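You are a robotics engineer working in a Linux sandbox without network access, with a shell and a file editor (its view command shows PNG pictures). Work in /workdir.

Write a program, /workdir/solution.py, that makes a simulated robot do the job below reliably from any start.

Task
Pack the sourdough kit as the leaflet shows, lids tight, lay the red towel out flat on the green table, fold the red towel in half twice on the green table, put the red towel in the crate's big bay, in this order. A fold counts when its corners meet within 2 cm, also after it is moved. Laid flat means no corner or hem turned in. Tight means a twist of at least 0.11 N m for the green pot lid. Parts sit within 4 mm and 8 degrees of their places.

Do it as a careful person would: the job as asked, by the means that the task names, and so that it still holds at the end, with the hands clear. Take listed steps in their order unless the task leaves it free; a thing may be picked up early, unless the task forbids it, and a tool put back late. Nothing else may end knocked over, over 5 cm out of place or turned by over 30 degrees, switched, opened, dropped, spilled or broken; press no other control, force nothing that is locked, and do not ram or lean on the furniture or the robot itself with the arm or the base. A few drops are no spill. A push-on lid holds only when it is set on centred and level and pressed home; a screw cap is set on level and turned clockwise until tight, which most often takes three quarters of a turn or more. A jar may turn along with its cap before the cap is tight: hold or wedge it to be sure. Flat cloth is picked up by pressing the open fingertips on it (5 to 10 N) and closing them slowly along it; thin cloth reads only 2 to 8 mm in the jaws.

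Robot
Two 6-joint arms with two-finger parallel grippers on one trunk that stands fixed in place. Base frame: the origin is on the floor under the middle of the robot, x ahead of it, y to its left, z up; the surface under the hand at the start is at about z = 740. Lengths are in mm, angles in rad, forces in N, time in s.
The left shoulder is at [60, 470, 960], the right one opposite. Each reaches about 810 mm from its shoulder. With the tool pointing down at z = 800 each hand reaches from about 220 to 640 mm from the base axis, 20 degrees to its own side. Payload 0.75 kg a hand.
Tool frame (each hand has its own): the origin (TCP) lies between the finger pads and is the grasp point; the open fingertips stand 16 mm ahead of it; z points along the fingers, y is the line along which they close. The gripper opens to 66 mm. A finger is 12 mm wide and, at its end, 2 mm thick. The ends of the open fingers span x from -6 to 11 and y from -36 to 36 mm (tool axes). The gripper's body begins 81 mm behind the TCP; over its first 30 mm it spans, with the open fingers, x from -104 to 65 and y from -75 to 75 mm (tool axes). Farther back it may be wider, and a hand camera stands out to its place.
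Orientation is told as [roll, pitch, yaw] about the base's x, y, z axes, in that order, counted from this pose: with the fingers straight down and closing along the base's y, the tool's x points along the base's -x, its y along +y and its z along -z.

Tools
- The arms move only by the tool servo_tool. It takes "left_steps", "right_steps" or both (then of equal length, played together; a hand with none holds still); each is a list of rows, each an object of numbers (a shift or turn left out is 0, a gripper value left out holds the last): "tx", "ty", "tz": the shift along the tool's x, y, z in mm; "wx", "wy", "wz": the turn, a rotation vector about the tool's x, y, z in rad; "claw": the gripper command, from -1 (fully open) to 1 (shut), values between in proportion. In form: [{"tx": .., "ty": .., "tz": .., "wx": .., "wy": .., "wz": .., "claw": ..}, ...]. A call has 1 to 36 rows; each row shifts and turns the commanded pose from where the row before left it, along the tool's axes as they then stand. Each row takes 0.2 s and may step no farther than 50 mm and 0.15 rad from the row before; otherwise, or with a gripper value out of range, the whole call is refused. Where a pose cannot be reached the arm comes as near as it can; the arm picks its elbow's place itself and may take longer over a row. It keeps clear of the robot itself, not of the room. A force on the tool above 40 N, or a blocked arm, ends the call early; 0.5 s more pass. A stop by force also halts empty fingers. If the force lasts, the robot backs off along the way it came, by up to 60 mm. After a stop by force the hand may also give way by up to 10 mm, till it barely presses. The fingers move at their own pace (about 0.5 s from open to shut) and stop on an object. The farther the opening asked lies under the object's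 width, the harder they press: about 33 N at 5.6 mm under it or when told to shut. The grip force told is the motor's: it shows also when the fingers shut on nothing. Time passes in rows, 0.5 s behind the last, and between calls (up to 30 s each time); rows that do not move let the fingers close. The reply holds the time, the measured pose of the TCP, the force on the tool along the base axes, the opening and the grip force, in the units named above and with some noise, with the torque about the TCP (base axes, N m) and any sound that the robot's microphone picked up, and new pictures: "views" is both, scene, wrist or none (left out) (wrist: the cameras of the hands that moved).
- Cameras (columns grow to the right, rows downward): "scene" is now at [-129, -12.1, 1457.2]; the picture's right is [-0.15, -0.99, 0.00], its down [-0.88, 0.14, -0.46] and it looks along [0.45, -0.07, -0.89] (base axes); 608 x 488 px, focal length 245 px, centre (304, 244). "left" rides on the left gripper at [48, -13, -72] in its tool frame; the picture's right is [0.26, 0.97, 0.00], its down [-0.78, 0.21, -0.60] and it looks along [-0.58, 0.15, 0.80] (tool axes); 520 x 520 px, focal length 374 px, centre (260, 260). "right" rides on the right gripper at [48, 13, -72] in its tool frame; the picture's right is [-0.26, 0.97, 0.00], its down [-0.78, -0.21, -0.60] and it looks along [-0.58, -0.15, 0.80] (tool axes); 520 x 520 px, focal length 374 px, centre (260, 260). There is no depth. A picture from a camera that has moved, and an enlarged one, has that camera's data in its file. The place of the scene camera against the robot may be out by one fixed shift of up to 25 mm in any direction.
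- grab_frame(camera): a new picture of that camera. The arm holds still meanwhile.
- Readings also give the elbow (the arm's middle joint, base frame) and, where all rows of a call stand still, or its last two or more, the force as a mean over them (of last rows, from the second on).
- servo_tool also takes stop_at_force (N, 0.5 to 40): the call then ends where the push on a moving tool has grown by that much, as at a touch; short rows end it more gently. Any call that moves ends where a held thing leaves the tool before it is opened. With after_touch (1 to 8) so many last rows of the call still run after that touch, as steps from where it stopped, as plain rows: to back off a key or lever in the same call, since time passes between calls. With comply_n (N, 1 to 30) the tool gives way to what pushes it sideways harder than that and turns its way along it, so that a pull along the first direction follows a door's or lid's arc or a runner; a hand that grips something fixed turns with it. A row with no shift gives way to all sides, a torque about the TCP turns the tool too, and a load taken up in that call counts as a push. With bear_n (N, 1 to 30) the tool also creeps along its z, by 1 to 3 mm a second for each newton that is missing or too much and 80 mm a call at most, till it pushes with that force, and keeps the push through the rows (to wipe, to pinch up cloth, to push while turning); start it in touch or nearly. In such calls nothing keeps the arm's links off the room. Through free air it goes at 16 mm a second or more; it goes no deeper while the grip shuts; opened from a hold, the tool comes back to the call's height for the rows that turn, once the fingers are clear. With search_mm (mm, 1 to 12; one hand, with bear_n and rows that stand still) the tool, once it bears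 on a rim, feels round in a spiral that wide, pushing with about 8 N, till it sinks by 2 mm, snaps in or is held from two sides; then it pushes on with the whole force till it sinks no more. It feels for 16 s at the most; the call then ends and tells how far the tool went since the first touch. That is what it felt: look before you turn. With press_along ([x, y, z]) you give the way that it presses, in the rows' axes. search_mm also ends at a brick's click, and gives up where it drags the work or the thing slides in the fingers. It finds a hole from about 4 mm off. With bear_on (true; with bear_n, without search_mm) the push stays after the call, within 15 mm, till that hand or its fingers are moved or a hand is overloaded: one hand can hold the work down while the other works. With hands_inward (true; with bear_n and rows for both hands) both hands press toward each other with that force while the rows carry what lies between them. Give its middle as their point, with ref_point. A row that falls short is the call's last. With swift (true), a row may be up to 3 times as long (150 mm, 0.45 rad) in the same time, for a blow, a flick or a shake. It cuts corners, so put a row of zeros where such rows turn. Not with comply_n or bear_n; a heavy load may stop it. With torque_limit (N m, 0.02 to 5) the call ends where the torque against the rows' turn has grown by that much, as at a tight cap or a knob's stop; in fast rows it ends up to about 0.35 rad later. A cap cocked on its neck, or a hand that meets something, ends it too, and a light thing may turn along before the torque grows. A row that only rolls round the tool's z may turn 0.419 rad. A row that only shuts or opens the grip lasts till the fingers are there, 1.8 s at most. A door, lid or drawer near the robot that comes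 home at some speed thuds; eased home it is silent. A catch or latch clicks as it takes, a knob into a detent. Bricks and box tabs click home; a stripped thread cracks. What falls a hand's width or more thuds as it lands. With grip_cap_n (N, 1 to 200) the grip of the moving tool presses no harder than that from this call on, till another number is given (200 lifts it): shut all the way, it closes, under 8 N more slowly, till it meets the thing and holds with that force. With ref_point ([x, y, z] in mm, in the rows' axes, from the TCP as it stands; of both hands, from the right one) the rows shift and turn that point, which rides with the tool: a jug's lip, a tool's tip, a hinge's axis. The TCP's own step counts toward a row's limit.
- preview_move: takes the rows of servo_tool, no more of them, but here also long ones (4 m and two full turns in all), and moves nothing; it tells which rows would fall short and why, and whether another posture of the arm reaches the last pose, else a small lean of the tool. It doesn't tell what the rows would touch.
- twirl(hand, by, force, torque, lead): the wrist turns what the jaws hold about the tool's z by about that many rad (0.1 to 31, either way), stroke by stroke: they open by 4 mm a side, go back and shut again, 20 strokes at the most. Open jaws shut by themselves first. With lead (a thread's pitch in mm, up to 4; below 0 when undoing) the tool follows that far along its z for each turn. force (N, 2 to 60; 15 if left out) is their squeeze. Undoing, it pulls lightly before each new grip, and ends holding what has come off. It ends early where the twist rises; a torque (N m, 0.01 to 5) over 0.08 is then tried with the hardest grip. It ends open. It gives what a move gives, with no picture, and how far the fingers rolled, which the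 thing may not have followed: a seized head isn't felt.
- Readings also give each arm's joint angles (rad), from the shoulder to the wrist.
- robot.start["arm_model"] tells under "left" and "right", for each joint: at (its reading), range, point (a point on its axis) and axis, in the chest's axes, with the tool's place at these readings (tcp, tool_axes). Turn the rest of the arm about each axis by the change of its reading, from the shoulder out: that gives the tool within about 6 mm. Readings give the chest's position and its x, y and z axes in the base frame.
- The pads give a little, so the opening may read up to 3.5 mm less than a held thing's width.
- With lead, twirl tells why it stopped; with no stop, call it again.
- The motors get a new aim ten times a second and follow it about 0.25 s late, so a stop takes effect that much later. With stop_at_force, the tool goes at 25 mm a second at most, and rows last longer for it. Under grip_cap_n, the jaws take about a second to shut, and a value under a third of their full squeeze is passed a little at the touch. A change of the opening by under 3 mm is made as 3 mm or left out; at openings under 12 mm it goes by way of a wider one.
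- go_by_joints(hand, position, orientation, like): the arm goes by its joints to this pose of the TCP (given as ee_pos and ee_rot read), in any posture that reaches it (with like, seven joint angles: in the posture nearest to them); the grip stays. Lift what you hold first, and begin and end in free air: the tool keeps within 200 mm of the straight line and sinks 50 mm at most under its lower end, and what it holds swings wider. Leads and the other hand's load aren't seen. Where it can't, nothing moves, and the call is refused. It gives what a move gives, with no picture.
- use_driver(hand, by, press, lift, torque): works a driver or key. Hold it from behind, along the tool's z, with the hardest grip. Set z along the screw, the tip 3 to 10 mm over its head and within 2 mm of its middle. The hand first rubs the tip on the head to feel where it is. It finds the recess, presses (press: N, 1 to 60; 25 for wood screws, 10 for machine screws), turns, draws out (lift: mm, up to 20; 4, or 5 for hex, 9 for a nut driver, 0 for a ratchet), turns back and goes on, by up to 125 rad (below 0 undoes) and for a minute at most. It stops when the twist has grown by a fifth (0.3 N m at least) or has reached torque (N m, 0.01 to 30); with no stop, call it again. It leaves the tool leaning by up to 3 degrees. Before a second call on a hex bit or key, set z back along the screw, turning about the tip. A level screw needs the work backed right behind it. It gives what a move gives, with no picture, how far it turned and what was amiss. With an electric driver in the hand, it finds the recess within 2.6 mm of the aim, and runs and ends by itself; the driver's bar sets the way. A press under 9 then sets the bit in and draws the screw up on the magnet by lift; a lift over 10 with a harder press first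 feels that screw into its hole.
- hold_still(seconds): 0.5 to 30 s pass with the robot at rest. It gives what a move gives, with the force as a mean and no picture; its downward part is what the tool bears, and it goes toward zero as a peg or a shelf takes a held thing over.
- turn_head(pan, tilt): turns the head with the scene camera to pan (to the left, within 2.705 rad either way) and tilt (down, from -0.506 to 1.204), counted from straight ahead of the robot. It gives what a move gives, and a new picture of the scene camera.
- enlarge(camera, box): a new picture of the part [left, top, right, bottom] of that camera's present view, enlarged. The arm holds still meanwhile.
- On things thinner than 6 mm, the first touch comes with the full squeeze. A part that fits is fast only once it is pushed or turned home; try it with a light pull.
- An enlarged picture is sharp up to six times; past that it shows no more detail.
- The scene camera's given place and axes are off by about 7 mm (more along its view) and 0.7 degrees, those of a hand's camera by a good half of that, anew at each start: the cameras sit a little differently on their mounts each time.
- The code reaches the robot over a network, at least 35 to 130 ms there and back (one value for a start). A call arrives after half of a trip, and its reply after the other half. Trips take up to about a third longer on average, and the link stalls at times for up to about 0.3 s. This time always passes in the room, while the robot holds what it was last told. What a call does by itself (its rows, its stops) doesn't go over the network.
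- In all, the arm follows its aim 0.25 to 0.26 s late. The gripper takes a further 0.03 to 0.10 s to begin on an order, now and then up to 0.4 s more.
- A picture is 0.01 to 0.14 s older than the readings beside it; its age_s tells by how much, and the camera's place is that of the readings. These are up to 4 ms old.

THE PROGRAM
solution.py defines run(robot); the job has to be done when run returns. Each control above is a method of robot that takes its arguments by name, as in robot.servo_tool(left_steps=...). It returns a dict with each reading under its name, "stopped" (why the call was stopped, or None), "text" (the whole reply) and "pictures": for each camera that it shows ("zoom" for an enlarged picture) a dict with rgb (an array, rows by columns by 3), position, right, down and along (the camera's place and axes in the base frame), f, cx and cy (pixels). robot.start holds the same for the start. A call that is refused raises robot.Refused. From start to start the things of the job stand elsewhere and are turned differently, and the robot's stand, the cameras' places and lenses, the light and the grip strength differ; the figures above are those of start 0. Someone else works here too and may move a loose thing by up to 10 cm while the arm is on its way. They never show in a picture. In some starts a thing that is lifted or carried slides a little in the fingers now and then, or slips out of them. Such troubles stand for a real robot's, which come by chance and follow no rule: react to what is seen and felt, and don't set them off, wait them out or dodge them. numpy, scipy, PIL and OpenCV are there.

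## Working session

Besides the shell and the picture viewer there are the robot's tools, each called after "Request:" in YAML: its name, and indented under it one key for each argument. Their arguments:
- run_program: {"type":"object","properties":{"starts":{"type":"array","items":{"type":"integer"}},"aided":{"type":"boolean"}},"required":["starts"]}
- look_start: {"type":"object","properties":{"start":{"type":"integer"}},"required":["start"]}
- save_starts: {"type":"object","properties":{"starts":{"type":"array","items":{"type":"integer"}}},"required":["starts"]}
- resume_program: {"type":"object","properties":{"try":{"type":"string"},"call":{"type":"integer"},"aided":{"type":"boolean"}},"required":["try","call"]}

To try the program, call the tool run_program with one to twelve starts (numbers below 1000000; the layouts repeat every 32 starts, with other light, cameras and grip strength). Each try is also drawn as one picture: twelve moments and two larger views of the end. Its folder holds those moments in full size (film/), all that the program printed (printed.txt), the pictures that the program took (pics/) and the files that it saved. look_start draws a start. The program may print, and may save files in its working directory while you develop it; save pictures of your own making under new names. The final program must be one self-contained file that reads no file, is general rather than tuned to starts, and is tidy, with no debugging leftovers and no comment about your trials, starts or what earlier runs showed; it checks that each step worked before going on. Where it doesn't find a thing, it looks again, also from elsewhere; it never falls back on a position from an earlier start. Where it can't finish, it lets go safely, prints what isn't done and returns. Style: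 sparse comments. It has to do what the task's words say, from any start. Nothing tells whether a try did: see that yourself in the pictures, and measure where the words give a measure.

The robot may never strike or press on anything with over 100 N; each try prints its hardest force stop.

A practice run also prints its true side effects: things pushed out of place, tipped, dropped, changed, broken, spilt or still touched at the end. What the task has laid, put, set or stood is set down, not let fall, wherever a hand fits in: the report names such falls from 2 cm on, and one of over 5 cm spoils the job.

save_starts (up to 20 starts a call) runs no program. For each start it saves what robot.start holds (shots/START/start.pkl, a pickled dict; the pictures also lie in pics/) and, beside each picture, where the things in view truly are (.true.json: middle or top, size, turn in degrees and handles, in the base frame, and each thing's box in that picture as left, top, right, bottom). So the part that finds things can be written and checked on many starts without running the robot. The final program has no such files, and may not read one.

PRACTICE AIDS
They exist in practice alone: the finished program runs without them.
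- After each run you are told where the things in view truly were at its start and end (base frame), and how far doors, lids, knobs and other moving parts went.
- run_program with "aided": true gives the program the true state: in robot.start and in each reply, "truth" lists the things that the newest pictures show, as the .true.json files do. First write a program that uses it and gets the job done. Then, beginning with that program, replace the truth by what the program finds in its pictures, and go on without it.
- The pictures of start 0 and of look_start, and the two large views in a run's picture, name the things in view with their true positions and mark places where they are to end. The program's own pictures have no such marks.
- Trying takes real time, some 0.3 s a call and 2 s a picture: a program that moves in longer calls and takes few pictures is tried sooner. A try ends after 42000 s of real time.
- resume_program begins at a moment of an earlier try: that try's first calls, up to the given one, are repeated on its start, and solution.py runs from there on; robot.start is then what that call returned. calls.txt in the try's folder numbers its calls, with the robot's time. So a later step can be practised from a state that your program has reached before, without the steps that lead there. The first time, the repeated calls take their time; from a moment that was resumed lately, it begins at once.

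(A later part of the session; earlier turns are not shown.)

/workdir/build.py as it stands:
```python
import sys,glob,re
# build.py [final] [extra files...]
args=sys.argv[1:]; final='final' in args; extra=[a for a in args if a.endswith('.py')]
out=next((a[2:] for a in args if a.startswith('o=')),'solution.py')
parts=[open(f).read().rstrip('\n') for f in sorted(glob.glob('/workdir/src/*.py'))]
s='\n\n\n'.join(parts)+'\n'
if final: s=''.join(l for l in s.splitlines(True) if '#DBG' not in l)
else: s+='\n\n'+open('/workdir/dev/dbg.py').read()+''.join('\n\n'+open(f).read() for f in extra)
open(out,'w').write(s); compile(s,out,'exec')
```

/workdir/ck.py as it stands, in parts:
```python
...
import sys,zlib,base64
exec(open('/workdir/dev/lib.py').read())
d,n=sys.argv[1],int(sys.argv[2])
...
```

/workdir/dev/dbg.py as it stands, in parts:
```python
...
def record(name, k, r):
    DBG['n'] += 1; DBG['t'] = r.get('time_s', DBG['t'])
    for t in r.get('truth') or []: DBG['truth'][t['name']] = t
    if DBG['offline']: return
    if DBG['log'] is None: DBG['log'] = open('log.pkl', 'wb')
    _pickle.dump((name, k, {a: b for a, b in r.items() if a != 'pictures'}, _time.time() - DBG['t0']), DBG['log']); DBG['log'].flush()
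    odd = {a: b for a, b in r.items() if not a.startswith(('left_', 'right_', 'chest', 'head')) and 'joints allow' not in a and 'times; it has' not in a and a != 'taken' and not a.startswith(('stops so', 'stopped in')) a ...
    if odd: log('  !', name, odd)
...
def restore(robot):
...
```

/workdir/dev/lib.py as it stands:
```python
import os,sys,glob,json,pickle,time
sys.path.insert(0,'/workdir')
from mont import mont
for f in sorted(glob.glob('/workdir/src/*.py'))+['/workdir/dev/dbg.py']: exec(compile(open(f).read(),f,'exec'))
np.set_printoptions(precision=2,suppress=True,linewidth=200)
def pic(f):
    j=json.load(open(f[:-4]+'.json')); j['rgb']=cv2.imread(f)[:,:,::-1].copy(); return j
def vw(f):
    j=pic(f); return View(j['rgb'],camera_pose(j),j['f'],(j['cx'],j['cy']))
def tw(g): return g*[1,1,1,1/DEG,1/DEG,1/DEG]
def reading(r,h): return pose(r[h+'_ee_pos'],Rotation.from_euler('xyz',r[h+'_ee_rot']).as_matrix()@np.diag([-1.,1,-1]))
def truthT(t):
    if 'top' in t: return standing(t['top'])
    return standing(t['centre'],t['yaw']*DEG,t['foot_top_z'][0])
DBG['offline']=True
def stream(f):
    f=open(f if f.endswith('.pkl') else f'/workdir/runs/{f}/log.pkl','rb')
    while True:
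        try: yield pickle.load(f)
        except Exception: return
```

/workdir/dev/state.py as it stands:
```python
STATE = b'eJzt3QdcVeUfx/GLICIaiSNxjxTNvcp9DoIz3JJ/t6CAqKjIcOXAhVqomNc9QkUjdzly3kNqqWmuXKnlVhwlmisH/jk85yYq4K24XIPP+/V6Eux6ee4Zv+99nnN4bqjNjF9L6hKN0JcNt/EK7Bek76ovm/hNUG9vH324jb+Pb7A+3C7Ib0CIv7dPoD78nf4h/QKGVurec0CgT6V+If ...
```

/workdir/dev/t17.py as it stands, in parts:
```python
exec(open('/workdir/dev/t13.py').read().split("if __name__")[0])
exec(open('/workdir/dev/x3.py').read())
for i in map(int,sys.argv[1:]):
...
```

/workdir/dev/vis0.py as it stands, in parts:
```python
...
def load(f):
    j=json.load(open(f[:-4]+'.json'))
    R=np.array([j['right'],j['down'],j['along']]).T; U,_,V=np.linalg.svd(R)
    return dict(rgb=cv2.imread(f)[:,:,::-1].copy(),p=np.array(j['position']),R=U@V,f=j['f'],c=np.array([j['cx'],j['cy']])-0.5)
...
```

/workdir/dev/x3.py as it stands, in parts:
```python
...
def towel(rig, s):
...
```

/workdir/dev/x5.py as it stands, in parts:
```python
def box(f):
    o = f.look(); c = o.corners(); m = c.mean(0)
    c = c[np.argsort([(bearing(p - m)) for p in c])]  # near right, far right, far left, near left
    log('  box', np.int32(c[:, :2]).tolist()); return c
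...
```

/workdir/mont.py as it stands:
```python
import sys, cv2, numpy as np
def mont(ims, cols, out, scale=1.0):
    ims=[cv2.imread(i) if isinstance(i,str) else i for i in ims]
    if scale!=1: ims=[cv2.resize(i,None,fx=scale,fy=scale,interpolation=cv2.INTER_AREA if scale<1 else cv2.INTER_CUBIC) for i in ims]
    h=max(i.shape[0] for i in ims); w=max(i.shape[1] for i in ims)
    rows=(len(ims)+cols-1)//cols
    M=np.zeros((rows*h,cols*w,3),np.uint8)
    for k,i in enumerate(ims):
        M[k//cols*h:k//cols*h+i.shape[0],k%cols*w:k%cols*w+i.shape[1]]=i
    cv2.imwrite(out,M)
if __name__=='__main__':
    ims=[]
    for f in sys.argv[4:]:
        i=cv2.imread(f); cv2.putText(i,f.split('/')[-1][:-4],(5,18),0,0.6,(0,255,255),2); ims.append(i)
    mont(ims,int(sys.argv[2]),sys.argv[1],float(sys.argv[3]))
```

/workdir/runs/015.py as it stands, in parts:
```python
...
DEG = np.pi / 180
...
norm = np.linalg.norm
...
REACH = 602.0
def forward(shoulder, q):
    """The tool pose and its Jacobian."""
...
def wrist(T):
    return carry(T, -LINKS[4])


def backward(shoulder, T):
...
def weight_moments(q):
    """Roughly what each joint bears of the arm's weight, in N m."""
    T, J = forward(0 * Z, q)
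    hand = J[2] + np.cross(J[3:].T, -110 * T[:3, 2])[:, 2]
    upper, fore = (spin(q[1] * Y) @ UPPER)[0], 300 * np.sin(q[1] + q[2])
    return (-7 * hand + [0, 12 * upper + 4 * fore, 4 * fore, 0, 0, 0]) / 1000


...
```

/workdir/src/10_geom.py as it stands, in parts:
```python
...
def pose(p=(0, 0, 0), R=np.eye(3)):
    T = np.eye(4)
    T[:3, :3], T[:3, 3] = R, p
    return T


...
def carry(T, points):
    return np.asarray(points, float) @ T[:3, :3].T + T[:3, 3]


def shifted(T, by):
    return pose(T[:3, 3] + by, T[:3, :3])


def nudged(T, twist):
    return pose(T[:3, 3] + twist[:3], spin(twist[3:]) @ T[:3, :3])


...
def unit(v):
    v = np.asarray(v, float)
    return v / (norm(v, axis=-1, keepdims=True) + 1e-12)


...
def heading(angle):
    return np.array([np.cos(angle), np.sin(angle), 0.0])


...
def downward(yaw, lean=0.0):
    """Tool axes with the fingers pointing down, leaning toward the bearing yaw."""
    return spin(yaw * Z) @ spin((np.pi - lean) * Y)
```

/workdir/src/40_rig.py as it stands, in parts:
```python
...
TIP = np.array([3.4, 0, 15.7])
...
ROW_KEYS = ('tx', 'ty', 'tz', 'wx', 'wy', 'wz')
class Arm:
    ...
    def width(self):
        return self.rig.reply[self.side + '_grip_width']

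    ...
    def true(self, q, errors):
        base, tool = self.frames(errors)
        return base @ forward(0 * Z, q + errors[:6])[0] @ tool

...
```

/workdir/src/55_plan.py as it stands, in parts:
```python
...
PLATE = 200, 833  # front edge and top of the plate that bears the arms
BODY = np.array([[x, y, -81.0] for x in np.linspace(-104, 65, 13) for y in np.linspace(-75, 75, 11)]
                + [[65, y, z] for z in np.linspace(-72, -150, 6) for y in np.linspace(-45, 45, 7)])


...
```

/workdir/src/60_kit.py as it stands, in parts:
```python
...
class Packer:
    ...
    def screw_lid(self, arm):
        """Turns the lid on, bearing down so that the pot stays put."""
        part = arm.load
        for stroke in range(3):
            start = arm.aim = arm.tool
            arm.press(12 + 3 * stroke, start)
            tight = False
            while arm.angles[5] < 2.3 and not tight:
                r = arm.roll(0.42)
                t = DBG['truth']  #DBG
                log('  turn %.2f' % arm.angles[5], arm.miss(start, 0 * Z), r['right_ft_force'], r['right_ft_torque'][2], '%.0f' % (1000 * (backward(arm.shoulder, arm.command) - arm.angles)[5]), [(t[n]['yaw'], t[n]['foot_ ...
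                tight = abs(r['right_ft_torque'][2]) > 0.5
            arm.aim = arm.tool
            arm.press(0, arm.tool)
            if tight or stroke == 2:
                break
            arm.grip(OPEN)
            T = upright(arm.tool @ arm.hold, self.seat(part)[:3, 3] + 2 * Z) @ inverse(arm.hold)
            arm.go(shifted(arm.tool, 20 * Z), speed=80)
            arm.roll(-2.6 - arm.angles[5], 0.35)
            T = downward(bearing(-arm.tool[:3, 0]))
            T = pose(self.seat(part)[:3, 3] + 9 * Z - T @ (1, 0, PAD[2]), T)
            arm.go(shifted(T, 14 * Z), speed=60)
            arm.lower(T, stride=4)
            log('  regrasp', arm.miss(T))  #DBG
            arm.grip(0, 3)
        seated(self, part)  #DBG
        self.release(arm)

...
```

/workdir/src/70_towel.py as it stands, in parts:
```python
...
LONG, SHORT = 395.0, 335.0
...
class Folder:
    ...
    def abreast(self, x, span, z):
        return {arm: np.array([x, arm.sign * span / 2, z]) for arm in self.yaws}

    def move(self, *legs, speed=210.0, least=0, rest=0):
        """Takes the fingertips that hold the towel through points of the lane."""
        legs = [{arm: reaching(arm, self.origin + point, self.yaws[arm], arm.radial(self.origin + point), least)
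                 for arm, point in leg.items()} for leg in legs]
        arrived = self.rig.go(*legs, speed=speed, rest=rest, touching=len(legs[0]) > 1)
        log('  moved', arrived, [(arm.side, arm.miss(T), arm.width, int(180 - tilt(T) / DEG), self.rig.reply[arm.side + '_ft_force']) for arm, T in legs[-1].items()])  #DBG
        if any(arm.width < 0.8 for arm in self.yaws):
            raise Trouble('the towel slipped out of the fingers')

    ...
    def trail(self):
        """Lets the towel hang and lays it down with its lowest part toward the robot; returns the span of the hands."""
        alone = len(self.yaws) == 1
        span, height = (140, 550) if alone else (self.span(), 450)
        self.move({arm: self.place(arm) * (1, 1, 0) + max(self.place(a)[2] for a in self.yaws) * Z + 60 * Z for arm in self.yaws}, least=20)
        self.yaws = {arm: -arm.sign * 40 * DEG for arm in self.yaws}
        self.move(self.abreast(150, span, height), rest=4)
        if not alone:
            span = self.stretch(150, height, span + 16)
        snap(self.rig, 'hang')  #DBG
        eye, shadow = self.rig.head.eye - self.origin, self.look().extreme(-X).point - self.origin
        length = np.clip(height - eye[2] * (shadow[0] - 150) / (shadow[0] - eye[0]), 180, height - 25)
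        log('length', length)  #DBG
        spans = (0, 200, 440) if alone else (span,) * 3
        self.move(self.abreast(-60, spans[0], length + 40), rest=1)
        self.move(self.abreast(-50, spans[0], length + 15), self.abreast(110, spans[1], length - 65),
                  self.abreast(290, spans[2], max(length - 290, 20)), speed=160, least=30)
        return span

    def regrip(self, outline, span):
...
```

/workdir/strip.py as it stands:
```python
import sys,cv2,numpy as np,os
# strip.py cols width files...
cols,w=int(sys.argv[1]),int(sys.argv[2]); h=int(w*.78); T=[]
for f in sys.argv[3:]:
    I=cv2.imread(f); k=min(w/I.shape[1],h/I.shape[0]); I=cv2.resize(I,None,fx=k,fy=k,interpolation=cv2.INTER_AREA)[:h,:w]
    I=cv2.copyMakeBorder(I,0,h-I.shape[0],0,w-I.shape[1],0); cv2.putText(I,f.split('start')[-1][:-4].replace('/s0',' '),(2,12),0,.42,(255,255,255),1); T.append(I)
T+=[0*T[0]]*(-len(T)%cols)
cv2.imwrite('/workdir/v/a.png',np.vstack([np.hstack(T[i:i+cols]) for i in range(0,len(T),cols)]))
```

```bash
cd /workdir && cat > dev/mock.py <<'E'
# crude towel mock: catches Python errors and reach problems.  usage: mock.py ckfile [seed]
exec(open('/workdir/dev/lib.py').read())
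import base64,zlib
class Mock:
    class Refused(Exception): pass
    def __init__(s,st,seed):
        s.cmd={a['side']:a['command'].copy() for a in st['arms']}; s.w={'left':66.,'right':66.}; s.pin={}; s.t=0; s.rig=None
        n,m=13,15; s.U=np.stack(np.meshgrid(np.linspace(0,SHORT,n),np.linspace(0,LONG,m),indexing='ij'),-1).reshape(-1,2); I=np.arange(n*m).reshape(n,m)
        s.Q=np.stack([I[:-1,:-1],I[1:,:-1],I[1:,1:],I[:-1,1:]],-1).reshape(-1,4); s.E=[]
        for p in (0,1): s.E+=[(I[p:-1:2].ravel(),I[p+1::2].ravel(),1),(I[:,p:-1:2].ravel(),I[:,p+1::2].ravel(),1),(I[p:-1:2,:-1].ravel(),I[p+1::2,1:].ravel(),.5),(I[p:-1:2,1:].ravel(),I[p+1::2,:-1].ravel(),.5)]
        r=np.random.default_rng(seed); P=s.U-s.U.mean(0)
        for k in range(3*(seed>0)):
            h=heading(r.uniform(0,7))[:2]; d=(P-P.mean(0))@h-r.uniform(10,50); P=P-2*np.maximum(d,0)[:,None]*h
        s.P=np.c_[P-P.mean(0)+(450,40),np.full(len(P),741.)]; s.start=s.reply()
    def tip(s,h):
        a=getattr(s.rig,h); return carry(a.true(backward(a.shoulder,s.read[h]),a.errors),TIP)
    def reply(s):
        s.read={}
        for h,T in s.cmd.items():
            sh=np.array([60,470 if h=='left' else -470,960.]); q=backward(sh,T); s.read[h]=forward(sh,q+2.9*weight_moments(q)/1000)[0]
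            if norm(wrist(T)-sh)>612: print('  OUT OF REACH',h,T[:3,3],norm(wrist(T)-sh))
            if s.rig: s.read[h]=shifted(s.read[h],max(742-s.tip(h)[2],0)*Z)
        if len(s.pin)==2:
            d=s.tip('left')-s.tip('right'); e=max(norm(d)-norm(s.U[s.pin['left']]-s.U[s.pin['right']]),0)/2*unit(d)
            s.read={'left':shifted(s.read['left'],-e),'right':shifted(s.read['right'],e)}
        r={'stopped':None,'time_s':s.t,'pictures':{}}
        for h,T in s.read.items(): r.update({h+'_ee_pos':T[:3,3],h+'_ee_rot':Rotation.from_matrix(T[:3,:3]@downward(0).T).as_euler('xyz'),h+'_grip_width':s.w[h],h+'_ft_force':[0,0,0],h+'_ft_torque':[0,0,0]})
        return r
    def hold_still(s,seconds): return s.reply()
    def servo_tool(s,left_steps=(),right_steps=(),**k):
        assert 0<max(len(left_steps),len(right_steps))<=36 and (not left_steps or not right_steps or len(left_steps)==len(right_steps))
        for rows in itertools.zip_longest(left_steps,right_steps,fillvalue={}):
            old={h:s.tip(h) for h in s.cmd}; s.t+=.2
            for h,row in zip(('left','right'),rows):
                s.cmd[h]=s.cmd[h]@nudged(pose(),np.array([row.get(x,0) for x in ROW_KEYS],float))
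                if 'claw' in row:
                    assert abs(row['claw'])<=1; s.w[h]=(1-row['claw'])*33
                    if s.w[h]>8: s.pin.pop(h,None)
                    elif s.w[h]<1:
                        d=norm(s.P-old[h],axis=1)
                        if d.min()<24: s.pin[h]=d.argmin(); s.w[h]=2.5
            s.reply(); new={h:s.tip(h) for h in s.cmd}
            for f in np.linspace(0,1,13)[1:] if s.pin else ():
                P0=s.P.copy(); s.P[:,2]-=4
                for _ in range(4):
                    for a,b,k in s.E:
                        d=s.P[b]-s.P[a]; l=norm(d,axis=1)[:,None]+1e-6; c=d*(1-norm(s.U[b]-s.U[a],axis=1)[:,None]/l)*k/2; s.P[a]+=c; s.P[b]-=c
                    low=s.P[:,2]<741.5; s.P[low]+=.3*(P0[low]-s.P[low])*(1,1,0)
                    for h,i in s.pin.items():
                        p=old[h]+f*(new[h]-old[h]); d=s.P-p; s.P=p+d*np.minimum(norm(s.U-s.U[i],axis=1)/(norm(d,axis=1)+1e-6),1)[:,None]
                    s.P[:,2]=np.maximum(s.P[:,2],741)
        s.t+=.6
        return s.reply()
    def enlarge(s,camera,box):
        H=s.rig.head; k=H.size[0]/(box[2]-box[0]); c=(H.centre+.5-box[:2])*k; I=np.zeros((488,608,3),np.uint8); I[:]=80,105,89
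        d=(s.P-H.eye)@H.T[:3,:3]; u=d[:,:2]/d[:,2:]*H.f*k+c-.5
        for q in s.Q: cv2.fillConvexPoly(I,cv2.convexHull(np.int32(u[q]*8)),(150,55,45),8,3)
        return {'pictures':{'zoom':{'rgb':I,'f':H.f*k,'cx':c[0],'cy':c[1]}}}
st=pickle.load(open(sys.argv[1],'rb')); STATE=base64.b64encode(zlib.compress(pickle.dumps(st)))
exec(open('/workdir/dev/x3.py').read()); snap=checkpoint=lambda *a,**k:None
def show_outline(v,o): print('  look',[(np.int32(t.point[:2]).tolist(),int(t.angle/DEG)) for t in o.tips])
robot=Mock(st,int(sys.argv[2])); rig,s,_=restore(robot); robot.rig=rig
towel(rig,s); print('time',robot.t)
E
time python3 dev/mock.py runs/015_start22/ck_0095_clear.pkl 1 2>&1 | grep -v "moved True" | cut -c1-170 | tail -70
```

```text
origin [295.  30. 740.] (0, 0, 45, 30)
  look [([548, 101], 115), ([446, 152], 126), ([353, 85], 118), ([438, -94], 135), ([548, -94], 89)]
flaw 55.1 [160.8  209.2  281.24 154.01]
pinch left [450.29 125.21 742.  ] yaw -82 lean 0 [-10.57   4.56  -0.01] 2.5 [0, 0, 0]
  look [([799, 240], 68), ([703, 154], 53), ([800, 143], 71)]
length 314.328910851346
  look [([606, 260], 67), ([471, 247], 125), ([340, 118], 81), ([418, 94], 122)]
TROUBLE the towel cannot be reached
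  look [([799, 237], 74), ([679, 147], 56), ([800, 134], 73)]
length 329.54239065694503
  look [([621, 267], 61), ([367, 198], 133), ([337, 89], 89)]
pinch right [359.86 106.44 742.  ] yaw 47 lean 15 [-6.99 -6.02 -0.  ] 2.5 [0, 0, 0]
span 334.30009325862824 317.6365897901388
  look [([799, 346], 33), ([649, 254], 134), ([623, 201], 84), ([801, 62], 48)]
length 269.39994982112376
  look [([600, 192], 127), ([499, 231], 138), ([414, 238], 121), ([334, 158], 81), ([350, 102], 115), ([601, -129], 51)]
  look [([601, 174], 139), ([448, 274], 102), ([341, 155], 78), ([364, 90], 127), ([601, -132], 62)]
pinch left [368.83 162.58 742.  ] yaw 15 lean 0 [-4.62  2.91 -0.  ] 2.5 [0, 0, 0]
span 403.60635677463205 395.1332989296407
  look [([798, 370], 67), ([540, 258], 102), ([536, -162], 64), ([802, -272], 70)]
length 344.8243105587071
  look [([625, 241], 77), ([285, 221], 89), ([295, -171], 90), ([639, -176], 78)]
  look [([571, 233], 96), ([281, 220], 89), ([293, -171], 89), ([577, -158], 107)]
flaw 15.2 [393.98 301.65 390.62 304.1 ]
pinch left [302.06 199.04 742.  ] yaw 2 lean 0 [-2.94  3.5  -0.  ] 2.5 [0, 0, 0]
pinch right [ 313.16 -149.2   742.  ] yaw 2 lean 0 [-3.99  0.36  0.18] 2.5 [0, 0, 0]
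span 358.58108047592833 338.7086898032247
  look [([562, 234], 90), ([285, 234], 88), ([287, -131], 91), ([564, -128], 90)]
flaw 1.5 [366.75 278.9  364.33 278.9 ]
pinch left [543.06 212.16 742.  ] yaw 0 lean 0 [-7.39 -0.86 -0.  ] 2.5 [0, 0, 0]
pinch right [ 544.37 -106.39  742.  ] yaw 0 lean 6 [-8.04 -0.2  -0.  ] 2.5 [0, 0, 0]
span 376.4210216413767 366.8848195153003
  look [([579, 239], 86), ([337, 240], 89), ([335, -150], 89), ([571, -151], 101)]
flaw 13.4 [394.15 250.94 392.75 246.12]
pinch left [356.99 218.76 742.  ] yaw -45 lean 0 [-3.85  2.98 -0.  ] 2.5 [0, 0, 0]
pinch right [ 355.2  -128.67  742.  ] yaw 45 lean 0 [-4.36  0.22  0.19] 2.5 [0, 0, 0]
span 358.57586133222964 338.7058037229453
  look [([532, 235], 89), ([283, 234], 88), ([286, -158], 89), ([535, -154], 88)]
flaw 1.2 [394.54 250.34 392.25 250.68]
  look [([532, 235], 89), ([283, 234], 88), ([286, -158], 89), ([535, -154], 88)]
pinch left [407.8  213.89 742.  ] yaw -89 lean 0 [-6.21  0.62 -0.01] 2.5 [0, 0, 0]
pinch right [ 411.33 -135.48  742.  ] yaw 91 lean 0 [-6.6  -1.25 -0.  ] 2.5 [0, 0, 0]
  look [([461, 221], 81), ([320, 201], 90), ([320, -142], 89), ([456, -160], 93)]
pinch left [408.82  32.03 742.  ] yaw 0 lean 0 [-7.16  2.08 -0.  ] 2.5 [0, 0, 0]
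  look [([432, 273], 65), ([360, 73], 92), ([446, -2], 85), ([504, 80], 131)]
time 321.1999999999934
real	0m20.808s
user	0m20.806s
sys	0m0.143s
```

```bash
cd /workdir && python3 - <<'E'
s=open('src/55_plan.py').read().replace("""for y in np.linspace(-75, 75, 11)]
""","""for y in np.linspace(-75, 75, 11)
                 if abs(x) < 50 or abs(y) < 40]
"""); open('src/55_plan.py','w').write(s)
E
for i in 2 3; do python3 dev/mock.py runs/015_start10/ck_0080_clear.pkl $i 2>&1 | grep -v "moved True\|look\|^pinch" | cut -c1-170 | tail -30; done; python3 build.py dev/x3.py
```

```text
origin [295.    66.47 740.  ] (0, 0, 45, 30)
flaw 33.2 [154.3  184.85 267.06 145.76]
length 512.2101858302331
TROUBLE the towel cannot be reached
length 495.1302584796093
TROUBLE the towel cannot be reached
length 491.0255794035612
TROUBLE the fingers missed the towel
length 476.54912289662343
TROUBLE the right arm is held up
length 466.0436489793107
TROUBLE the fingers missed the towel
length 473.48001784972496
TROUBLE the right arm is held up
length 482.6008248607868
TROUBLE the right arm is held up
length 490.5605496379144
TROUBLE the right arm is held up
TROUBLE the towel does not lie flat
time 225.5999999999964
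origin [295.    66.47 740.  ] (0, 0, 45, 30)
flaw 38.5 [234.88 123.79 201.89 105.87]
length 512.3899008510255
TROUBLE the towel cannot be reached
length 456.16962622878066
TROUBLE the fingers missed the towel
length 434.19573117759353
TROUBLE the right arm is held up
length 448.41842977390854
TROUBLE the right arm is held up
length 464.15061389079654
TROUBLE the right arm is held up
length 460.1578583469417
TROUBLE the right arm is held up
length 464.3151454586075
TROUBLE the right arm is held up
length 456.690840102395
TROUBLE the towel cannot be reached
TROUBLE the towel does not lie flat
time 223.99999999999642
```

```bash
cd /workdir && python3 - <<'E'
s=open('src/70_towel.py').read()
a=s.index("        spans = (0, 200, 440)"); b=s.index("        return span\n",a)
s=s[:a]+'''        legs = [self.abreast(x, span, max(length + z, 20)) for x, z in ((-60, 40), (-50, 15), (110, -65), (290, -290))]
        if alone:
            for leg, aside in zip(legs, (0, 0, 40, 130)):
                for arm, point in leg.items():
                    point[1] = arm.sign * aside - self.origin[1]
        self.move(legs[0], rest=1)
        self.move(*legs[1:], speed=160, least=30)
'''+s[b:]
open('src/70_towel.py','w').write(s)
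E
for i in 2 3; do python3 dev/mock.py runs/015_start10/ck_0080_clear.pkl $i 2>&1 | grep -v "moved True\|look\|^pinch" | cut -c1-170 | tail -30; done; python3 build.py dev/x3.py
```

```text
origin [295.    66.47 740.  ] (0, 0, 45, 30)
flaw 33.2 [154.3  184.85 267.06 145.76]
length 512.2101858302331
TROUBLE the fingers missed the towel
length 486.07169299762364
TROUBLE the fingers missed the towel
length 497.26537733105476
TROUBLE the fingers missed the towel
length 497.48398123895583
TROUBLE the fingers missed the towel
length 486.94201465098416
TROUBLE the fingers missed the towel
length 473.8849569054681
span 476.556158938052 457.3160461261243
length 296.7641138256182
TROUBLE the right arm is held up
length 466.4699759405721
TROUBLE the fingers missed the towel
TROUBLE the towel does not lie flat
time 270.1999999999949
origin [295.    66.47 740.  ] (0, 0, 45, 30)
flaw 38.5 [234.88 123.79 201.89 105.87]
length 512.3899008510255
TROUBLE the fingers missed the towel
length 425.97849729236304
TROUBLE the fingers missed the towel
length 439.6144996368107
span 479.0768875720845 461.1538896609115
length 260.12384731017244
span 382.658060202707 366.9941719693373
length 323.3502121576255
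flaw 9.3 [366.78 277.92 363.46 277.92]
span 412.48834854580286 396.1980217080678
flaw 12.0 [400.29 285.68 385.56 245.24]
TROUBLE the right arm is held up
length 525.0
TROUBLE the fingers missed the towel
TROUBLE the towel does not lie flat
time 273.3999999999948
```

Request:
run_program:
  starts: [0,1,2,4,5,8,10,22]
  aided: true

```text
start 0: the program ran to its end; ended at 359 s after 225 calls; force stops 0; side effects: sk starter on the floor; sk starter lid on the floor; sk flour lid on the floor; sk seed on the floor; sk salt on the floor; sk salt lid on the floor; picture: runs/019_start0/film.png
truly, at the start (base frame, mm): sourdough kit crate middle [567.0, -420.0, 758.0], turned -146.0 degrees; starter pot middle [504.0, 285.0, 771.0], turned 110.0 degrees; flour pot middle [333.0, 466.0, 768.0], turned -43.0 degrees; seed pot middle [601.0, 205.0, 765.0], turned 9.0 degrees; salt pot middle [330.0, 351.0, 762.0], turned -121.0 degrees; round flour brush middle [403.0, 417.0, 768.0], turned -93.0 degrees; small bowl scraper middle [411.0, 307.0, 776.0], turned -72.0 degrees; green pot lid middle [308.0, 278.0, 747.0], turned 84.0 degrees; yellow pot lid middle [496.0, 99.0, 747.0], turned 173.0 degrees; purple pot lid middle [533.0, 443.0, 747.0], turned -25.0 degrees; blue pot lid middle [357.0, 114.0, 747.0], turned 46.0 degrees; red towel middle [414.0, -28.0, 757.0], its own corners [[471.0, 8.0, 741.0], [531.0, -96.0, 743.0], [353.0, -21.0, 748.0], [348.0, 95.0, 752.0]], 26% lying open; green table top [600.0, -70.0, 740.0], turned -90.0 degrees; crate's big bay top [601.0, -472.0, 745.0], turned -146.0 degrees; scraper rest middle [411.0, 307.0, 749.0], turned -72.0 degrees
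truly, at the end (base frame, mm):

start 1: the program ran to its end; ended at 366 s after 234 calls; force stops 0; side effects: sk starter on the floor; sk starter lid on the floor; sk seed on the floor; sk seed lid on the floor; sk salt on the floor; sk scraper on the floor; picture: runs/019_start1/film.png
truly, at the start (base frame, mm): sourdough kit crate middle [490.0, -236.0, 758.0], turned -83.0 degrees; starter pot middle [565.0, 334.0, 771.0], turned 120.0 degrees; flour pot middle [285.0, 454.0, 768.0], turned 164.0 degrees; seed pot middle [365.0, 254.0, 765.0], turned -178.0 degrees; salt pot middle [483.0, 188.0, 762.0], turned 87.0 degrees; round flour brush middle [568.0, 572.0, 768.0], turned -79.0 degrees; small bowl scraper middle [391.0, 368.0, 776.0], turned -114.0 degrees; green pot lid middle [267.0, 318.0, 747.0], turned -103.0 degrees; yellow pot lid middle [583.0, 444.0, 747.0], turned 42.0 degrees; purple pot lid middle [459.0, 266.0, 747.0], turned 72.0 degrees; blue pot lid middle [424.0, 461.0, 747.0], turned -175.0 degrees; red towel middle [380.0, 82.0, 759.0], its own corners [[431.0, 131.0, 741.0], [500.0, 34.0, 741.0], [301.0, 73.0, 741.0], [285.0, 195.0, 751.0]], 27% lying open; green table top [550.0, 80.0, 740.0], turned -90.0 degrees; crate's big bay top [551.0, -229.0, 745.0], turned -83.0 degrees; scraper rest middle [391.0, 368.0, 749.0], turned -114.0 degrees; sourdough kit leaflet middle [765.0, 449.0, 873.0], turned -89.0 degrees
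truly, at the end (base frame, mm): sourdough kit crate middle [515.0, -320.0, 758.0], turned -88.0 degrees; starter pot middle [313.0, 741.0, 26.0], turned 65.0 degrees; flour pot middle [285.0, 454.0, 768.0], turned 164.0 degrees; seed pot middle [377.0, 757.0, 25.0], turned -102.0 degrees; salt pot middle [638.0, 743.0, 22.0], turned 112.0 degrees; round flour brush middle [568.0, 572.0, 768.0], turned -79.0 degrees; small bowl scraper middle [450.0, 645.0, 2.0], turned -41.0 degrees; green pot lid middle [461.0, 782.0, 7.0], turned -173.0 degrees; yellow pot lid middle [583.0, 444.0, 747.0], turned 42.0 degrees; purple pot lid middle [308.0, 865.0, 8.0], turned -101.0 degrees; blue pot lid middle [424.0, 461.0, 747.0], turned -175.0 degrees; red towel middle [505.0, -123.0, 786.0], its own corners [[453.0, -109.0, 743.0], [385.0, -114.0, 741.0], [503.0, -92.0, 751.0], [595.0, -128.0, 968.0]], 20% lying open; green table top [550.0, 80.0, 740.0], turned -90.0 degrees; crate's big bay top [577.0, -317.0, 745.0], turned -88.0 degrees

start 2: the program ran to its end; ended at 493 s after 297 calls; force stops 0; side effects: sk starter on the floor; sk starter lid on the floor; sk flour on the floor; sk seed on the floor; sk seed lid on the floor; sk salt on the floor; picture: runs/019_start2/film.png
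truly, at the start (base frame, mm): sourdough kit crate middle [601.0, -340.0, 758.0], turned -119.0 degrees; starter pot middle [514.0, 232.0, 771.0], turned 154.0 degrees; flour pot middle [348.0, 358.0, 768.0], turned -118.0 degrees; seed pot middle [606.0, 85.0, 765.0], turned -117.0 degrees; salt pot middle [610.0, 405.0, 762.0], turned -74.0 degrees; round flour brush middle [424.0, 236.0, 768.0], turned 0.0 degrees; small bowl scraper middle [533.0, 440.0, 776.0], turned -112.0 degrees; green pot lid middle [604.0, 278.0, 747.0], turned 161.0 degrees; yellow pot lid middle [488.0, 95.0, 747.0], turned -158.0 degrees; purple pot lid middle [507.0, 334.0, 747.0], turned -180.0 degrees; blue pot lid middle [320.0, 178.0, 747.0], turned -120.0 degrees; red towel middle [410.0, -37.0, 758.0], its own corners [[470.0, 22.0, 741.0], [540.0, -83.0, 752.0], [350.0, -58.0, 741.0], [351.0, 77.0, 741.0]], 29% lying open; green table top [600.0, -20.0, 740.0], turned -90.0 degrees; crate's big bay top [656.0, -370.0, 745.0], turned -119.0 degrees; scraper rest middle [533.0, 440.0, 749.0], turned -112.0 degrees
truly, at the end (base frame, mm): sourdough kit crate middle [575.0, -380.0, 758.0], turned -119.0 degrees; starter pot middle [-215.0, 1448.0, 26.0], turned -68.0 degrees; flour pot middle [378.0, 657.0, 28.0], turned -60.0 degrees; salt pot middle [548.0, 774.0, 19.0], turned -55.0 degrees; round flour brush middle [799.0, -2731.0, 19.0], turned -59.0 degrees; small bowl scraper middle [533.0, 440.0, 776.0], turned -112.0 degrees; green pot lid middle [459.0, 627.0, 8.0], turned -125.0 degrees; yellow pot lid middle [378.0, 657.0, 54.0], turned -76.0 degrees; purple pot lid middle [454.0, 662.0, 18.0], turned -65.0 degrees; blue pot lid middle [385.0, 656.0, 69.0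], turned -43.0 degrees; red towel middle [494.0, 73.0, 752.0], its own corners [[567.0, 245.0, 800.0], [522.0, -75.0, 744.0], [338.0, -115.0, 758.0], [349.0, 207.0, 741.0]], 66% lying open; green table top [600.0, -20.0, 740.0], turned -90.0 degrees; crate's big bay top [630.0, -410.0, 745.0], turned -119.0 degrees; sourdough kit leaflet middle [779.0, 267.0, 873.0], turned -91.0 degrees; scraper rest middle [533.0, 440.0, 749.0], turned -112.0 degrees

start 4: the program ran to its end; ended at 466 s after 259 calls; force stops 0; side effects: sk rest tipped; sk starter on the floor; sk flour on the floor; sk flour lid on the floor; sk seed on the floor; sk salt on the floor; picture: runs/019_start4/film.png
truly, at the start (base frame, mm): sourdough kit crate middle [527.0, -310.0, 758.0], turned -172.0 degrees; starter pot middle [341.0, 184.0, 771.0], turned -135.0 degrees; flour pot middle [550.0, 250.0, 768.0], turned 4.0 degrees; seed pot middle [384.0, 318.0, 765.0], turned -81.0 degrees; salt pot middle [568.0, 33.0, 762.0], turned 38.0 degrees; round flour brush middle [329.0, 533.0, 768.0], turned -62.0 degrees; small bowl scraper middle [417.0, 414.0, 776.0], turned -104.0 degrees; green pot lid middle [506.0, 571.0, 747.0], turned -156.0 degrees; yellow pot lid middle [597.0, 413.0, 747.0], turned -67.0 degrees; purple pot lid middle [323.0, 449.0, 747.0], turned -36.0 degrees; blue pot lid middle [309.0, 301.0, 747.0], turned -41.0 degrees; red towel middle [380.0, 32.0, 759.0], its own corners [[431.0, 81.0, 741.0], [500.0, -16.0, 741.0], [301.0, 23.0, 741.0], [285.0, 145.0, 751.0]], 27% lying open; green table top [550.0, 30.0, 740.0], turned -90.0 degrees; crate's big bay top [536.0, -371.0, 745.0], turned -172.0 degrees; scraper rest middle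 [417.0, 414.0, 749.0], turned -104.0 degrees
truly, at the end (base frame, mm): sourdough kit crate middle [512.0, -382.0, 758.0], turned -170.0 degrees; seed pot middle [382.0, 457.0, 25.0], turned -14.0 degrees; round flour brush middle [401.0, 523.0, 768.0], turned -58.0 degrees; small bowl scraper middle [455.0, 545.0, 2.0], turned -149.0 degrees; green pot lid middle [506.0, 571.0, 747.0], turned -156.0 degrees; yellow pot lid middle [6284.0, -3333.0, 25.0], turned 138.0 degrees; purple pot lid middle [323.0, 449.0, 747.0], turned -36.0 degrees; blue pot lid middle [385.0, 708.0, 69.0], turned 41.0 degrees; red towel middle [474.0, 45.0, 765.0], its own corners [[412.0, 37.0, 742.0], [283.0, -68.0, 741.0], [451.0, 65.0, 752.0], [561.0, 140.0, 888.0]], 36% lying open; green table top [550.0, 30.0, 740.0], turned -90.0 degrees; crate's big bay top [523.0, -443.0, 745.0], turned -170.0 degrees; sourdough kit leaflet middle [768.0, 396.0, 873.0], turned -94.0 degrees

start 5: the program ran to its end; ended at 457 s after 249 calls; force stops 0; side effects: sk rest tipped; sk starter on the floor; sk flour on the floor; sk flour lid on the floor; sk seed on the floor; sk seed lid on the floor; picture: runs/019_start5/film.png
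truly, at the start (base frame, mm): sourdough kit crate middle [478.0, -492.0, 758.0], turned -89.0 degrees; starter pot middle [485.0, 62.0, 771.0], turned 122.0 degrees; flour pot middle [667.0, -205.0, 768.0], turned 166.0 degrees; seed pot middle [453.0, -22.0, 765.0], turned 79.0 degrees; salt pot middle [280.0, 84.0, 762.0], turned -31.0 degrees; round flour brush middle [544.0, 327.0, 768.0], turned -80.0 degrees; small bowl scraper middle [353.0, 211.0, 776.0], turned -56.0 degrees; green pot lid middle [266.0, 176.0, 747.0], turned 6.0 degrees; yellow pot lid middle [447.0, 311.0, 747.0], turned 174.0 degrees; purple pot lid middle [353.0, 354.0, 747.0], turned -138.0 degrees; blue pot lid middle [382.0, 122.0, 747.0], turned -69.0 degrees; red towel middle [356.0, -183.0, 758.0], its own corners [[409.0, -142.0, 741.0], [472.0, -243.0, 754.0], [276.0, -189.0, 741.0], [297.0, -80.0, 741.0]], 25% lying open; green table top [550.0, -170.0, 740.0], turned -90.0 degrees; crate's big bay top [540.0, -491.0, 745.0], turned -89.0 degrees; scraper rest middle [353.0, 211.0, 749.0], turned -56.0 degrees; sourdough kit leaflet middle [736.0, 170.0, 873.0], turned -82.0 degrees
truly, at the end (base frame, mm):

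start 8: the program ran to its end; ended at 496 s after 278 calls; force stops 0; side effects: sk rest tipped; sk starter on the floor; sk starter lid on the floor; sk flour on the floor; sk flour lid on the floor; sk seed on the floor; picture: runs/019_start8/film.png
truly, at the start (base frame, mm): sourdough kit crate middle [599.0, -342.0, 758.0], turned 177.0 degrees; starter pot middle [485.0, 340.0, 771.0], turned -82.0 degrees; flour pot middle [532.0, -10.0, 768.0], turned -88.0 degrees; seed pot middle [508.0, 231.0, 765.0], turned -36.0 degrees; salt pot middle [465.0, 74.0, 762.0], turned -63.0 degrees; round flour brush middle [553.0, 134.0, 768.0], turned -136.0 degrees; small bowl scraper middle [402.0, 276.0, 776.0], turned -67.0 degrees; green pot lid middle [271.0, 423.0, 747.0], turned 40.0 degrees; yellow pot lid middle [298.0, 165.0, 747.0], turned -15.0 degrees; purple pot lid middle [571.0, 352.0, 747.0], turned -26.0 degrees; blue pot lid middle [501.0, 445.0, 747.0], turned 120.0 degrees; red towel middle [380.0, -68.0, 759.0], its own corners [[431.0, -19.0, 741.0], [500.0, -116.0, 741.0], [301.0, -77.0, 741.0], [285.0, 45.0, 751.0]], 27% lying open; green table top [550.0, -70.0, 740.0], turned -90.0 degrees; crate's big bay top [596.0, -403.0, 745.0], turned 177.0 degrees; scraper rest middle [402.0, 276.0, 749.0], turned -67.0 degrees
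truly, at the end (base frame, mm): sourdough kit crate middle [599.0, -342.0, 758.0], turned 177.0 degrees; starter pot middle [391.0, 609.0, 31.0], turned -45.0 degrees; seed pot middle [509.0, 534.0, 21.0], turned 52.0 degrees; salt pot middle [202.0, 513.0, 22.0], turned -1.0 degrees; small bowl scraper middle [397.0, 528.0, 2.0], turned 63.0 degrees; green pot lid middle [443.0, 587.0, 7.0], turned 57.0 degrees; yellow pot lid middle [442.0, 525.0, 10.0], turned 82.0 degrees; purple pot lid middle [327.0, 632.0, 8.0], turned 92.0 degrees; blue pot lid middle [501.0, 445.0, 747.0], turned 120.0 degrees; red towel middle [545.0, 80.0, 745.0], its own corners [[592.0, -125.0, 755.0], [381.0, 73.0, 757.0], [610.0, 337.0, 761.0], [392.0, 84.0, 742.0]], 49% lying open; green table top [550.0, -70.0, 740.0], turned -90.0 degrees; crate's big bay top [596.0, -403.0, 745.0], turned 177.0 degrees; sourdough kit leaflet middle [786.0, 244.0, 873.0], turned -90.0 degrees

start 10: the program ran to its end; ended at 360 s after 237 calls; force stops 0; side effects: sk flour lid on the floor; sk seed lid on the floor; sk salt on the floor; sk brush on the floor; sk scraper on the floor; sk towel is still touched; picture: runs/019_start10/film.png
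truly, at the start (base frame, mm): sourdough kit crate middle [568.0, -272.0, 758.0], turned 57.0 degrees; starter pot middle [577.0, 436.0, 771.0], turned -83.0 degrees; flour pot middle [328.0, 559.0, 768.0], turned 99.0 degrees; seed pot middle [663.0, 446.0, 765.0], turned -128.0 degrees; salt pot middle [674.0, 184.0, 762.0], turned -143.0 degrees; round flour brush middle [582.0, 232.0, 768.0], turned -7.0 degrees; small bowl scraper middle [305.0, 435.0, 776.0], turned -86.0 degrees; green pot lid middle [409.0, 451.0, 747.0], turned -75.0 degrees; yellow pot lid middle [494.0, 332.0, 747.0], turned 78.0 degrees; purple pot lid middle [353.0, 287.0, 747.0], turned -14.0 degrees; blue pot lid middle [599.0, 100.0, 747.0], turned 80.0 degrees; red towel middle [406.0, 58.0, 758.0], its own corners [[461.0, 75.0, 741.0], [524.0, 0.0, 759.0], [342.0, 39.0, 741.0], [322.0, 189.0, 741.0]], 29% lying open; green table top [600.0, 80.0, 740.0], turned -90.0 degrees; crate's big bay top [516.0, -238.0, 745.0], turned 57.0 degrees; scraper rest middle [305.0, 435.0, 749.0], turned -86.0 degrees
truly, at the end (base frame, mm): sourdough kit crate middle [532.0, -365.0, 758.0], turned 65.0 degrees; starter pot middle [577.0, 436.0, 771.0], turned -83.0 degrees; flour pot middle [328.0, 559.0, 768.0], turned 99.0 degrees; seed pot middle [663.0, 446.0, 765.0], turned -128.0 degrees; round flour brush middle [271.0, 803.0, 19.0], turned -137.0 degrees; small bowl scraper middle [397.0, 729.0, 2.0], turned 42.0 degrees; green pot lid middle [409.0, 451.0, 747.0], turned -75.0 degrees; yellow pot lid middle [287.0, 717.0, 7.0], turned -41.0 degrees; purple pot lid middle [5344.0, 1674.0, 22.0], turned -173.0 degrees; blue pot lid middle [530.0, 45.0, 747.0], turned 57.0 degrees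; red towel middle [461.0, 71.0, 1166.0], its own corners [[445.0, 311.0, 1189.0], [491.0, 144.0, 1043.0], [431.0, -65.0, 1182.0], [475.0, 89.0, 1152.0]], 18% lying open; green table top [600.0, 80.0, 740.0], turned -90.0 degrees; crate's big bay top [476.0, -339.0, 745.0], turned 65.0 degrees

start 22: the program ran to its end; ended at 359 s after 207 calls; force stops 0; side effects: sk starter on the floor; sk starter lid on the floor; sk flour on the floor; sk flour lid on the floor; sk seed on the floor; sk seed lid on the floor; picture: runs/019_start22/film.png
truly, at the start (base frame, mm): sourdough kit crate middle [525.0, -515.0, 758.0], turned 180.0 degrees; starter pot middle [608.0, 69.0, 771.0], turned 156.0 degrees; flour pot middle [675.0, -157.0, 768.0], turned 171.0 degrees; seed pot middle [490.0, 357.0, 765.0], turned 122.0 degrees; salt pot middle [613.0, 162.0, 762.0], turned 88.0 degrees; round flour brush middle [378.0, 231.0, 768.0], turned 169.0 degrees; small bowl scraper middle [353.0, 123.0, 776.0], turned -84.0 degrees; green pot lid middle [390.0, 303.0, 747.0], turned -5.0 degrees; yellow pot lid middle [524.0, -105.0, 747.0], turned -3.0 degrees; purple pot lid middle [556.0, 274.0, 747.0], turned 161.0 degrees; blue pot lid middle [258.0, 308.0, 747.0], turned -137.0 degrees; red towel middle [388.0, -181.0, 757.0], its own corners [[448.0, -111.0, 741.0], [517.0, -213.0, 745.0], [344.0, -190.0, 741.0], [311.0, -79.0, 742.0]], 28% lying open; green table top [550.0, -170.0, 740.0], turned -90.0 degrees; crate's big bay top [525.0, -577.0, 745.0], turned 180.0 degrees; scraper rest middle [353.0, 123.0, 749.0], turned -84.0 degrees
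truly, at the end (base frame, mm): sourdough kit crate middle [525.0, -515.0, 758.0], turned 180.0 degrees; starter pot middle [340.0, 278.0, 26.0], turned 176.0 degrees; seed pot middle [-276.0, 851.0, 21.0], turned -11.0 degrees; salt pot middle [53.0, 449.0, 22.0], turned 130.0 degrees; round flour brush middle [501.0, -61.0, 19.0], turned -171.0 degrees; small bowl scraper middle [724.0, 170.0, 2.0], turned 13.0 degrees; green pot lid middle [419.0, 603.0, 7.0], turned 11.0 degrees; purple pot lid middle [390.0, 511.0, 7.0], turned -158.0 degrees; red towel middle [494.0, -138.0, 794.0], its own corners [[523.0, -97.0, 742.0], [372.0, -153.0, 742.0], [486.0, -136.0, 746.0], [619.0, -145.0, 972.0]], 26% lying open; crate's big bay top [525.0, -577.0, 745.0], turned 180.0 degrees; sourdough kit leaflet middle [768.0, 149.0, 873.0], turned -92.0 degrees
```

```bash
cd /workdir; for s in 0 1 22 10; do echo == $s; sed -n '/CHECKPOINT clear/,$p' runs/019_start$s/out.txt | grep -v "moved True\|CLOTH\|look" | sed 's/\[-\?[0-9.]*, -\?[0-9.]*, -\?[0-9.]*\]$//' | cut -c1-150 | head -16; done; python3 strip.py 6 325 $(for s in 0 1 22 10; do ls runs/019_start$s/s*look.jpg | head -6; done)
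```

```text
== 0
78 147s CHECKPOINT clear
78 147s origin [295.   65.9 740. ] (45, 30, 0, 0)
80 147s flaw 46.2 [192.6 211.5 146.5 221.4]
85 159s pinch left [364.3  77.8 742. ] yaw -87 lean 0 [-1.4 -0.2  2.3] 7.9 
92 166s length 383.3061648977057
101 187s pinch right [323.4   5.3 742. ] yaw 32 lean 0 [-1.3 -0.  -0.2] 2.2 
115 203s span 476.82291979801056 463.12231408905825
119 203s length 197.76378836442916
135 236s pinch right [397.6  54.4 742. ] yaw 20 lean 9 [-0.6  1.3  0.5] 2.2 
143 247s span 394.0560392980419 380.63705341509547
147 247s length 226.93110463345064
163 283s pinch left [396.6   0.8 742. ] yaw -6 lean 0 [-0.2 -2.1  1.5] 5.4 
169 293s span 276.270157681803 266.64962299178006
173 293s length 338.5912007930092
189 329s pinch left [357.5 223.7 742. ] yaw -41 lean 0 [0.2 1.4 0.7] 2.2 
200 343s span 498.6602114671532 488.02547268927805
== 1
86 137s CHECKPOINT clear
86 137s origin [295.  69. 740.] (0, 0, 45, 30)
88 137s flaw 53.3 [208.4 247.3 134.2 208.9]
93 153s pinch left [311.5 180.8 742. ] yaw -54 lean 0 [-7.7 -3.2 -0.8] 6.6 
100 160s length 414.0452710840909
109 184s pinch right [323.7  45.6 742. ] yaw 19 lean 0 [-1.5  1.4 -0.5] 8.2 
123 200s span 473.9040120113355 463.3086399743089
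127 200s length 198.36806703116687
139 221s flaw 51.1 [413.5 166.8 231.6 340.5]
144 232s   ! servo_tool {'stopped': 'stopped in row 5 (left hand): the held thing left the tool; the commanded pose is now the measured one'}
144 232s pinch left [403.4 127.9 742. ] yaw 26 lean 0 [0.1 1.2 0.8] 5.3 
150 249s pinch right [ 541.9 -155.5  742. ] yaw 26 lean 0 [-0.2  0.9 -1.1] 5.9 
165 264s span 523.7042117920378 513.4131736015171
177 283s flaw 46.3 [171.2 221.9 215.9 262. ]
182 296s pinch right [520.  -60.1 742. ] yaw 77 lean 9 [ 0.2 -1.1 -0.3] 1.7 
189 302s length 514.7218847345251
== 22
95 197s CHECKPOINT clear
95 197s origin [295.  30. 740.] (0, 0, 45, 30)
97 197s flaw 40.4 [178.9 222.1 135.2 207.7]
102 211s pinch right [314.1 -91.  742. ] yaw 102 lean 0 [ 0.6 -1.3 -0.7] 2.0 
109 218s length 525.0
113 226s TROUBLE the towel cannot be reached
122 237s length 525.0
126 245s TROUBLE the towel cannot be reached
135 256s length 525.0
139 263s TROUBLE the towel cannot be reached
148 274s length 525.0
152 281s TROUBLE the towel cannot be reached
161 291s length 525.0
165 299s TROUBLE the towel cannot be reached
174 309s length 525.0
178 316s TROUBLE the towel cannot be reached
== 10
81 134s CHECKPOINT clear
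81 134s origin [295.   68.6 740. ] (45, 30, 0, 0)
83 134s flaw 52.4 [225.6 252.9 132.1 222.8]
88 148s pinch left [329.8 153.3 742. ] yaw -80 lean 0 [-0.9  0.8 -1.3] 2.0 
95 154s length 383.00882042891766
104 175s pinch right [299.5 -58.3 742. ] yaw 13 lean 0 [-0.4  0.  -0.6] 1.8 
114 187s span 462.9718446646392 451.13734522366406
118 187s length 240.39798926575506
134 218s pinch left [377.7  49.3 742. ] yaw -4 lean 0 [-1.  -0.2 -1.6] 2.2 
139 226s span 322.5709349397544 309.42365208732383
143 226s length 337.6152972918016
159 259s pinch right [392.8 -54.  742. ] yaw 49 lean 0 [-0.  -1.2 -0.8] 2.2 
167 269s span 423.2382868432275 414.66896275277645
171 269s length 195.90628709926193
187 301s pinch left [416.4  98.9 742. ] yaw -25 lean 0 [-0.6  0.6 -0.6] 1.8 
192 309s span 321.70556093637333 312.8133494289208
```

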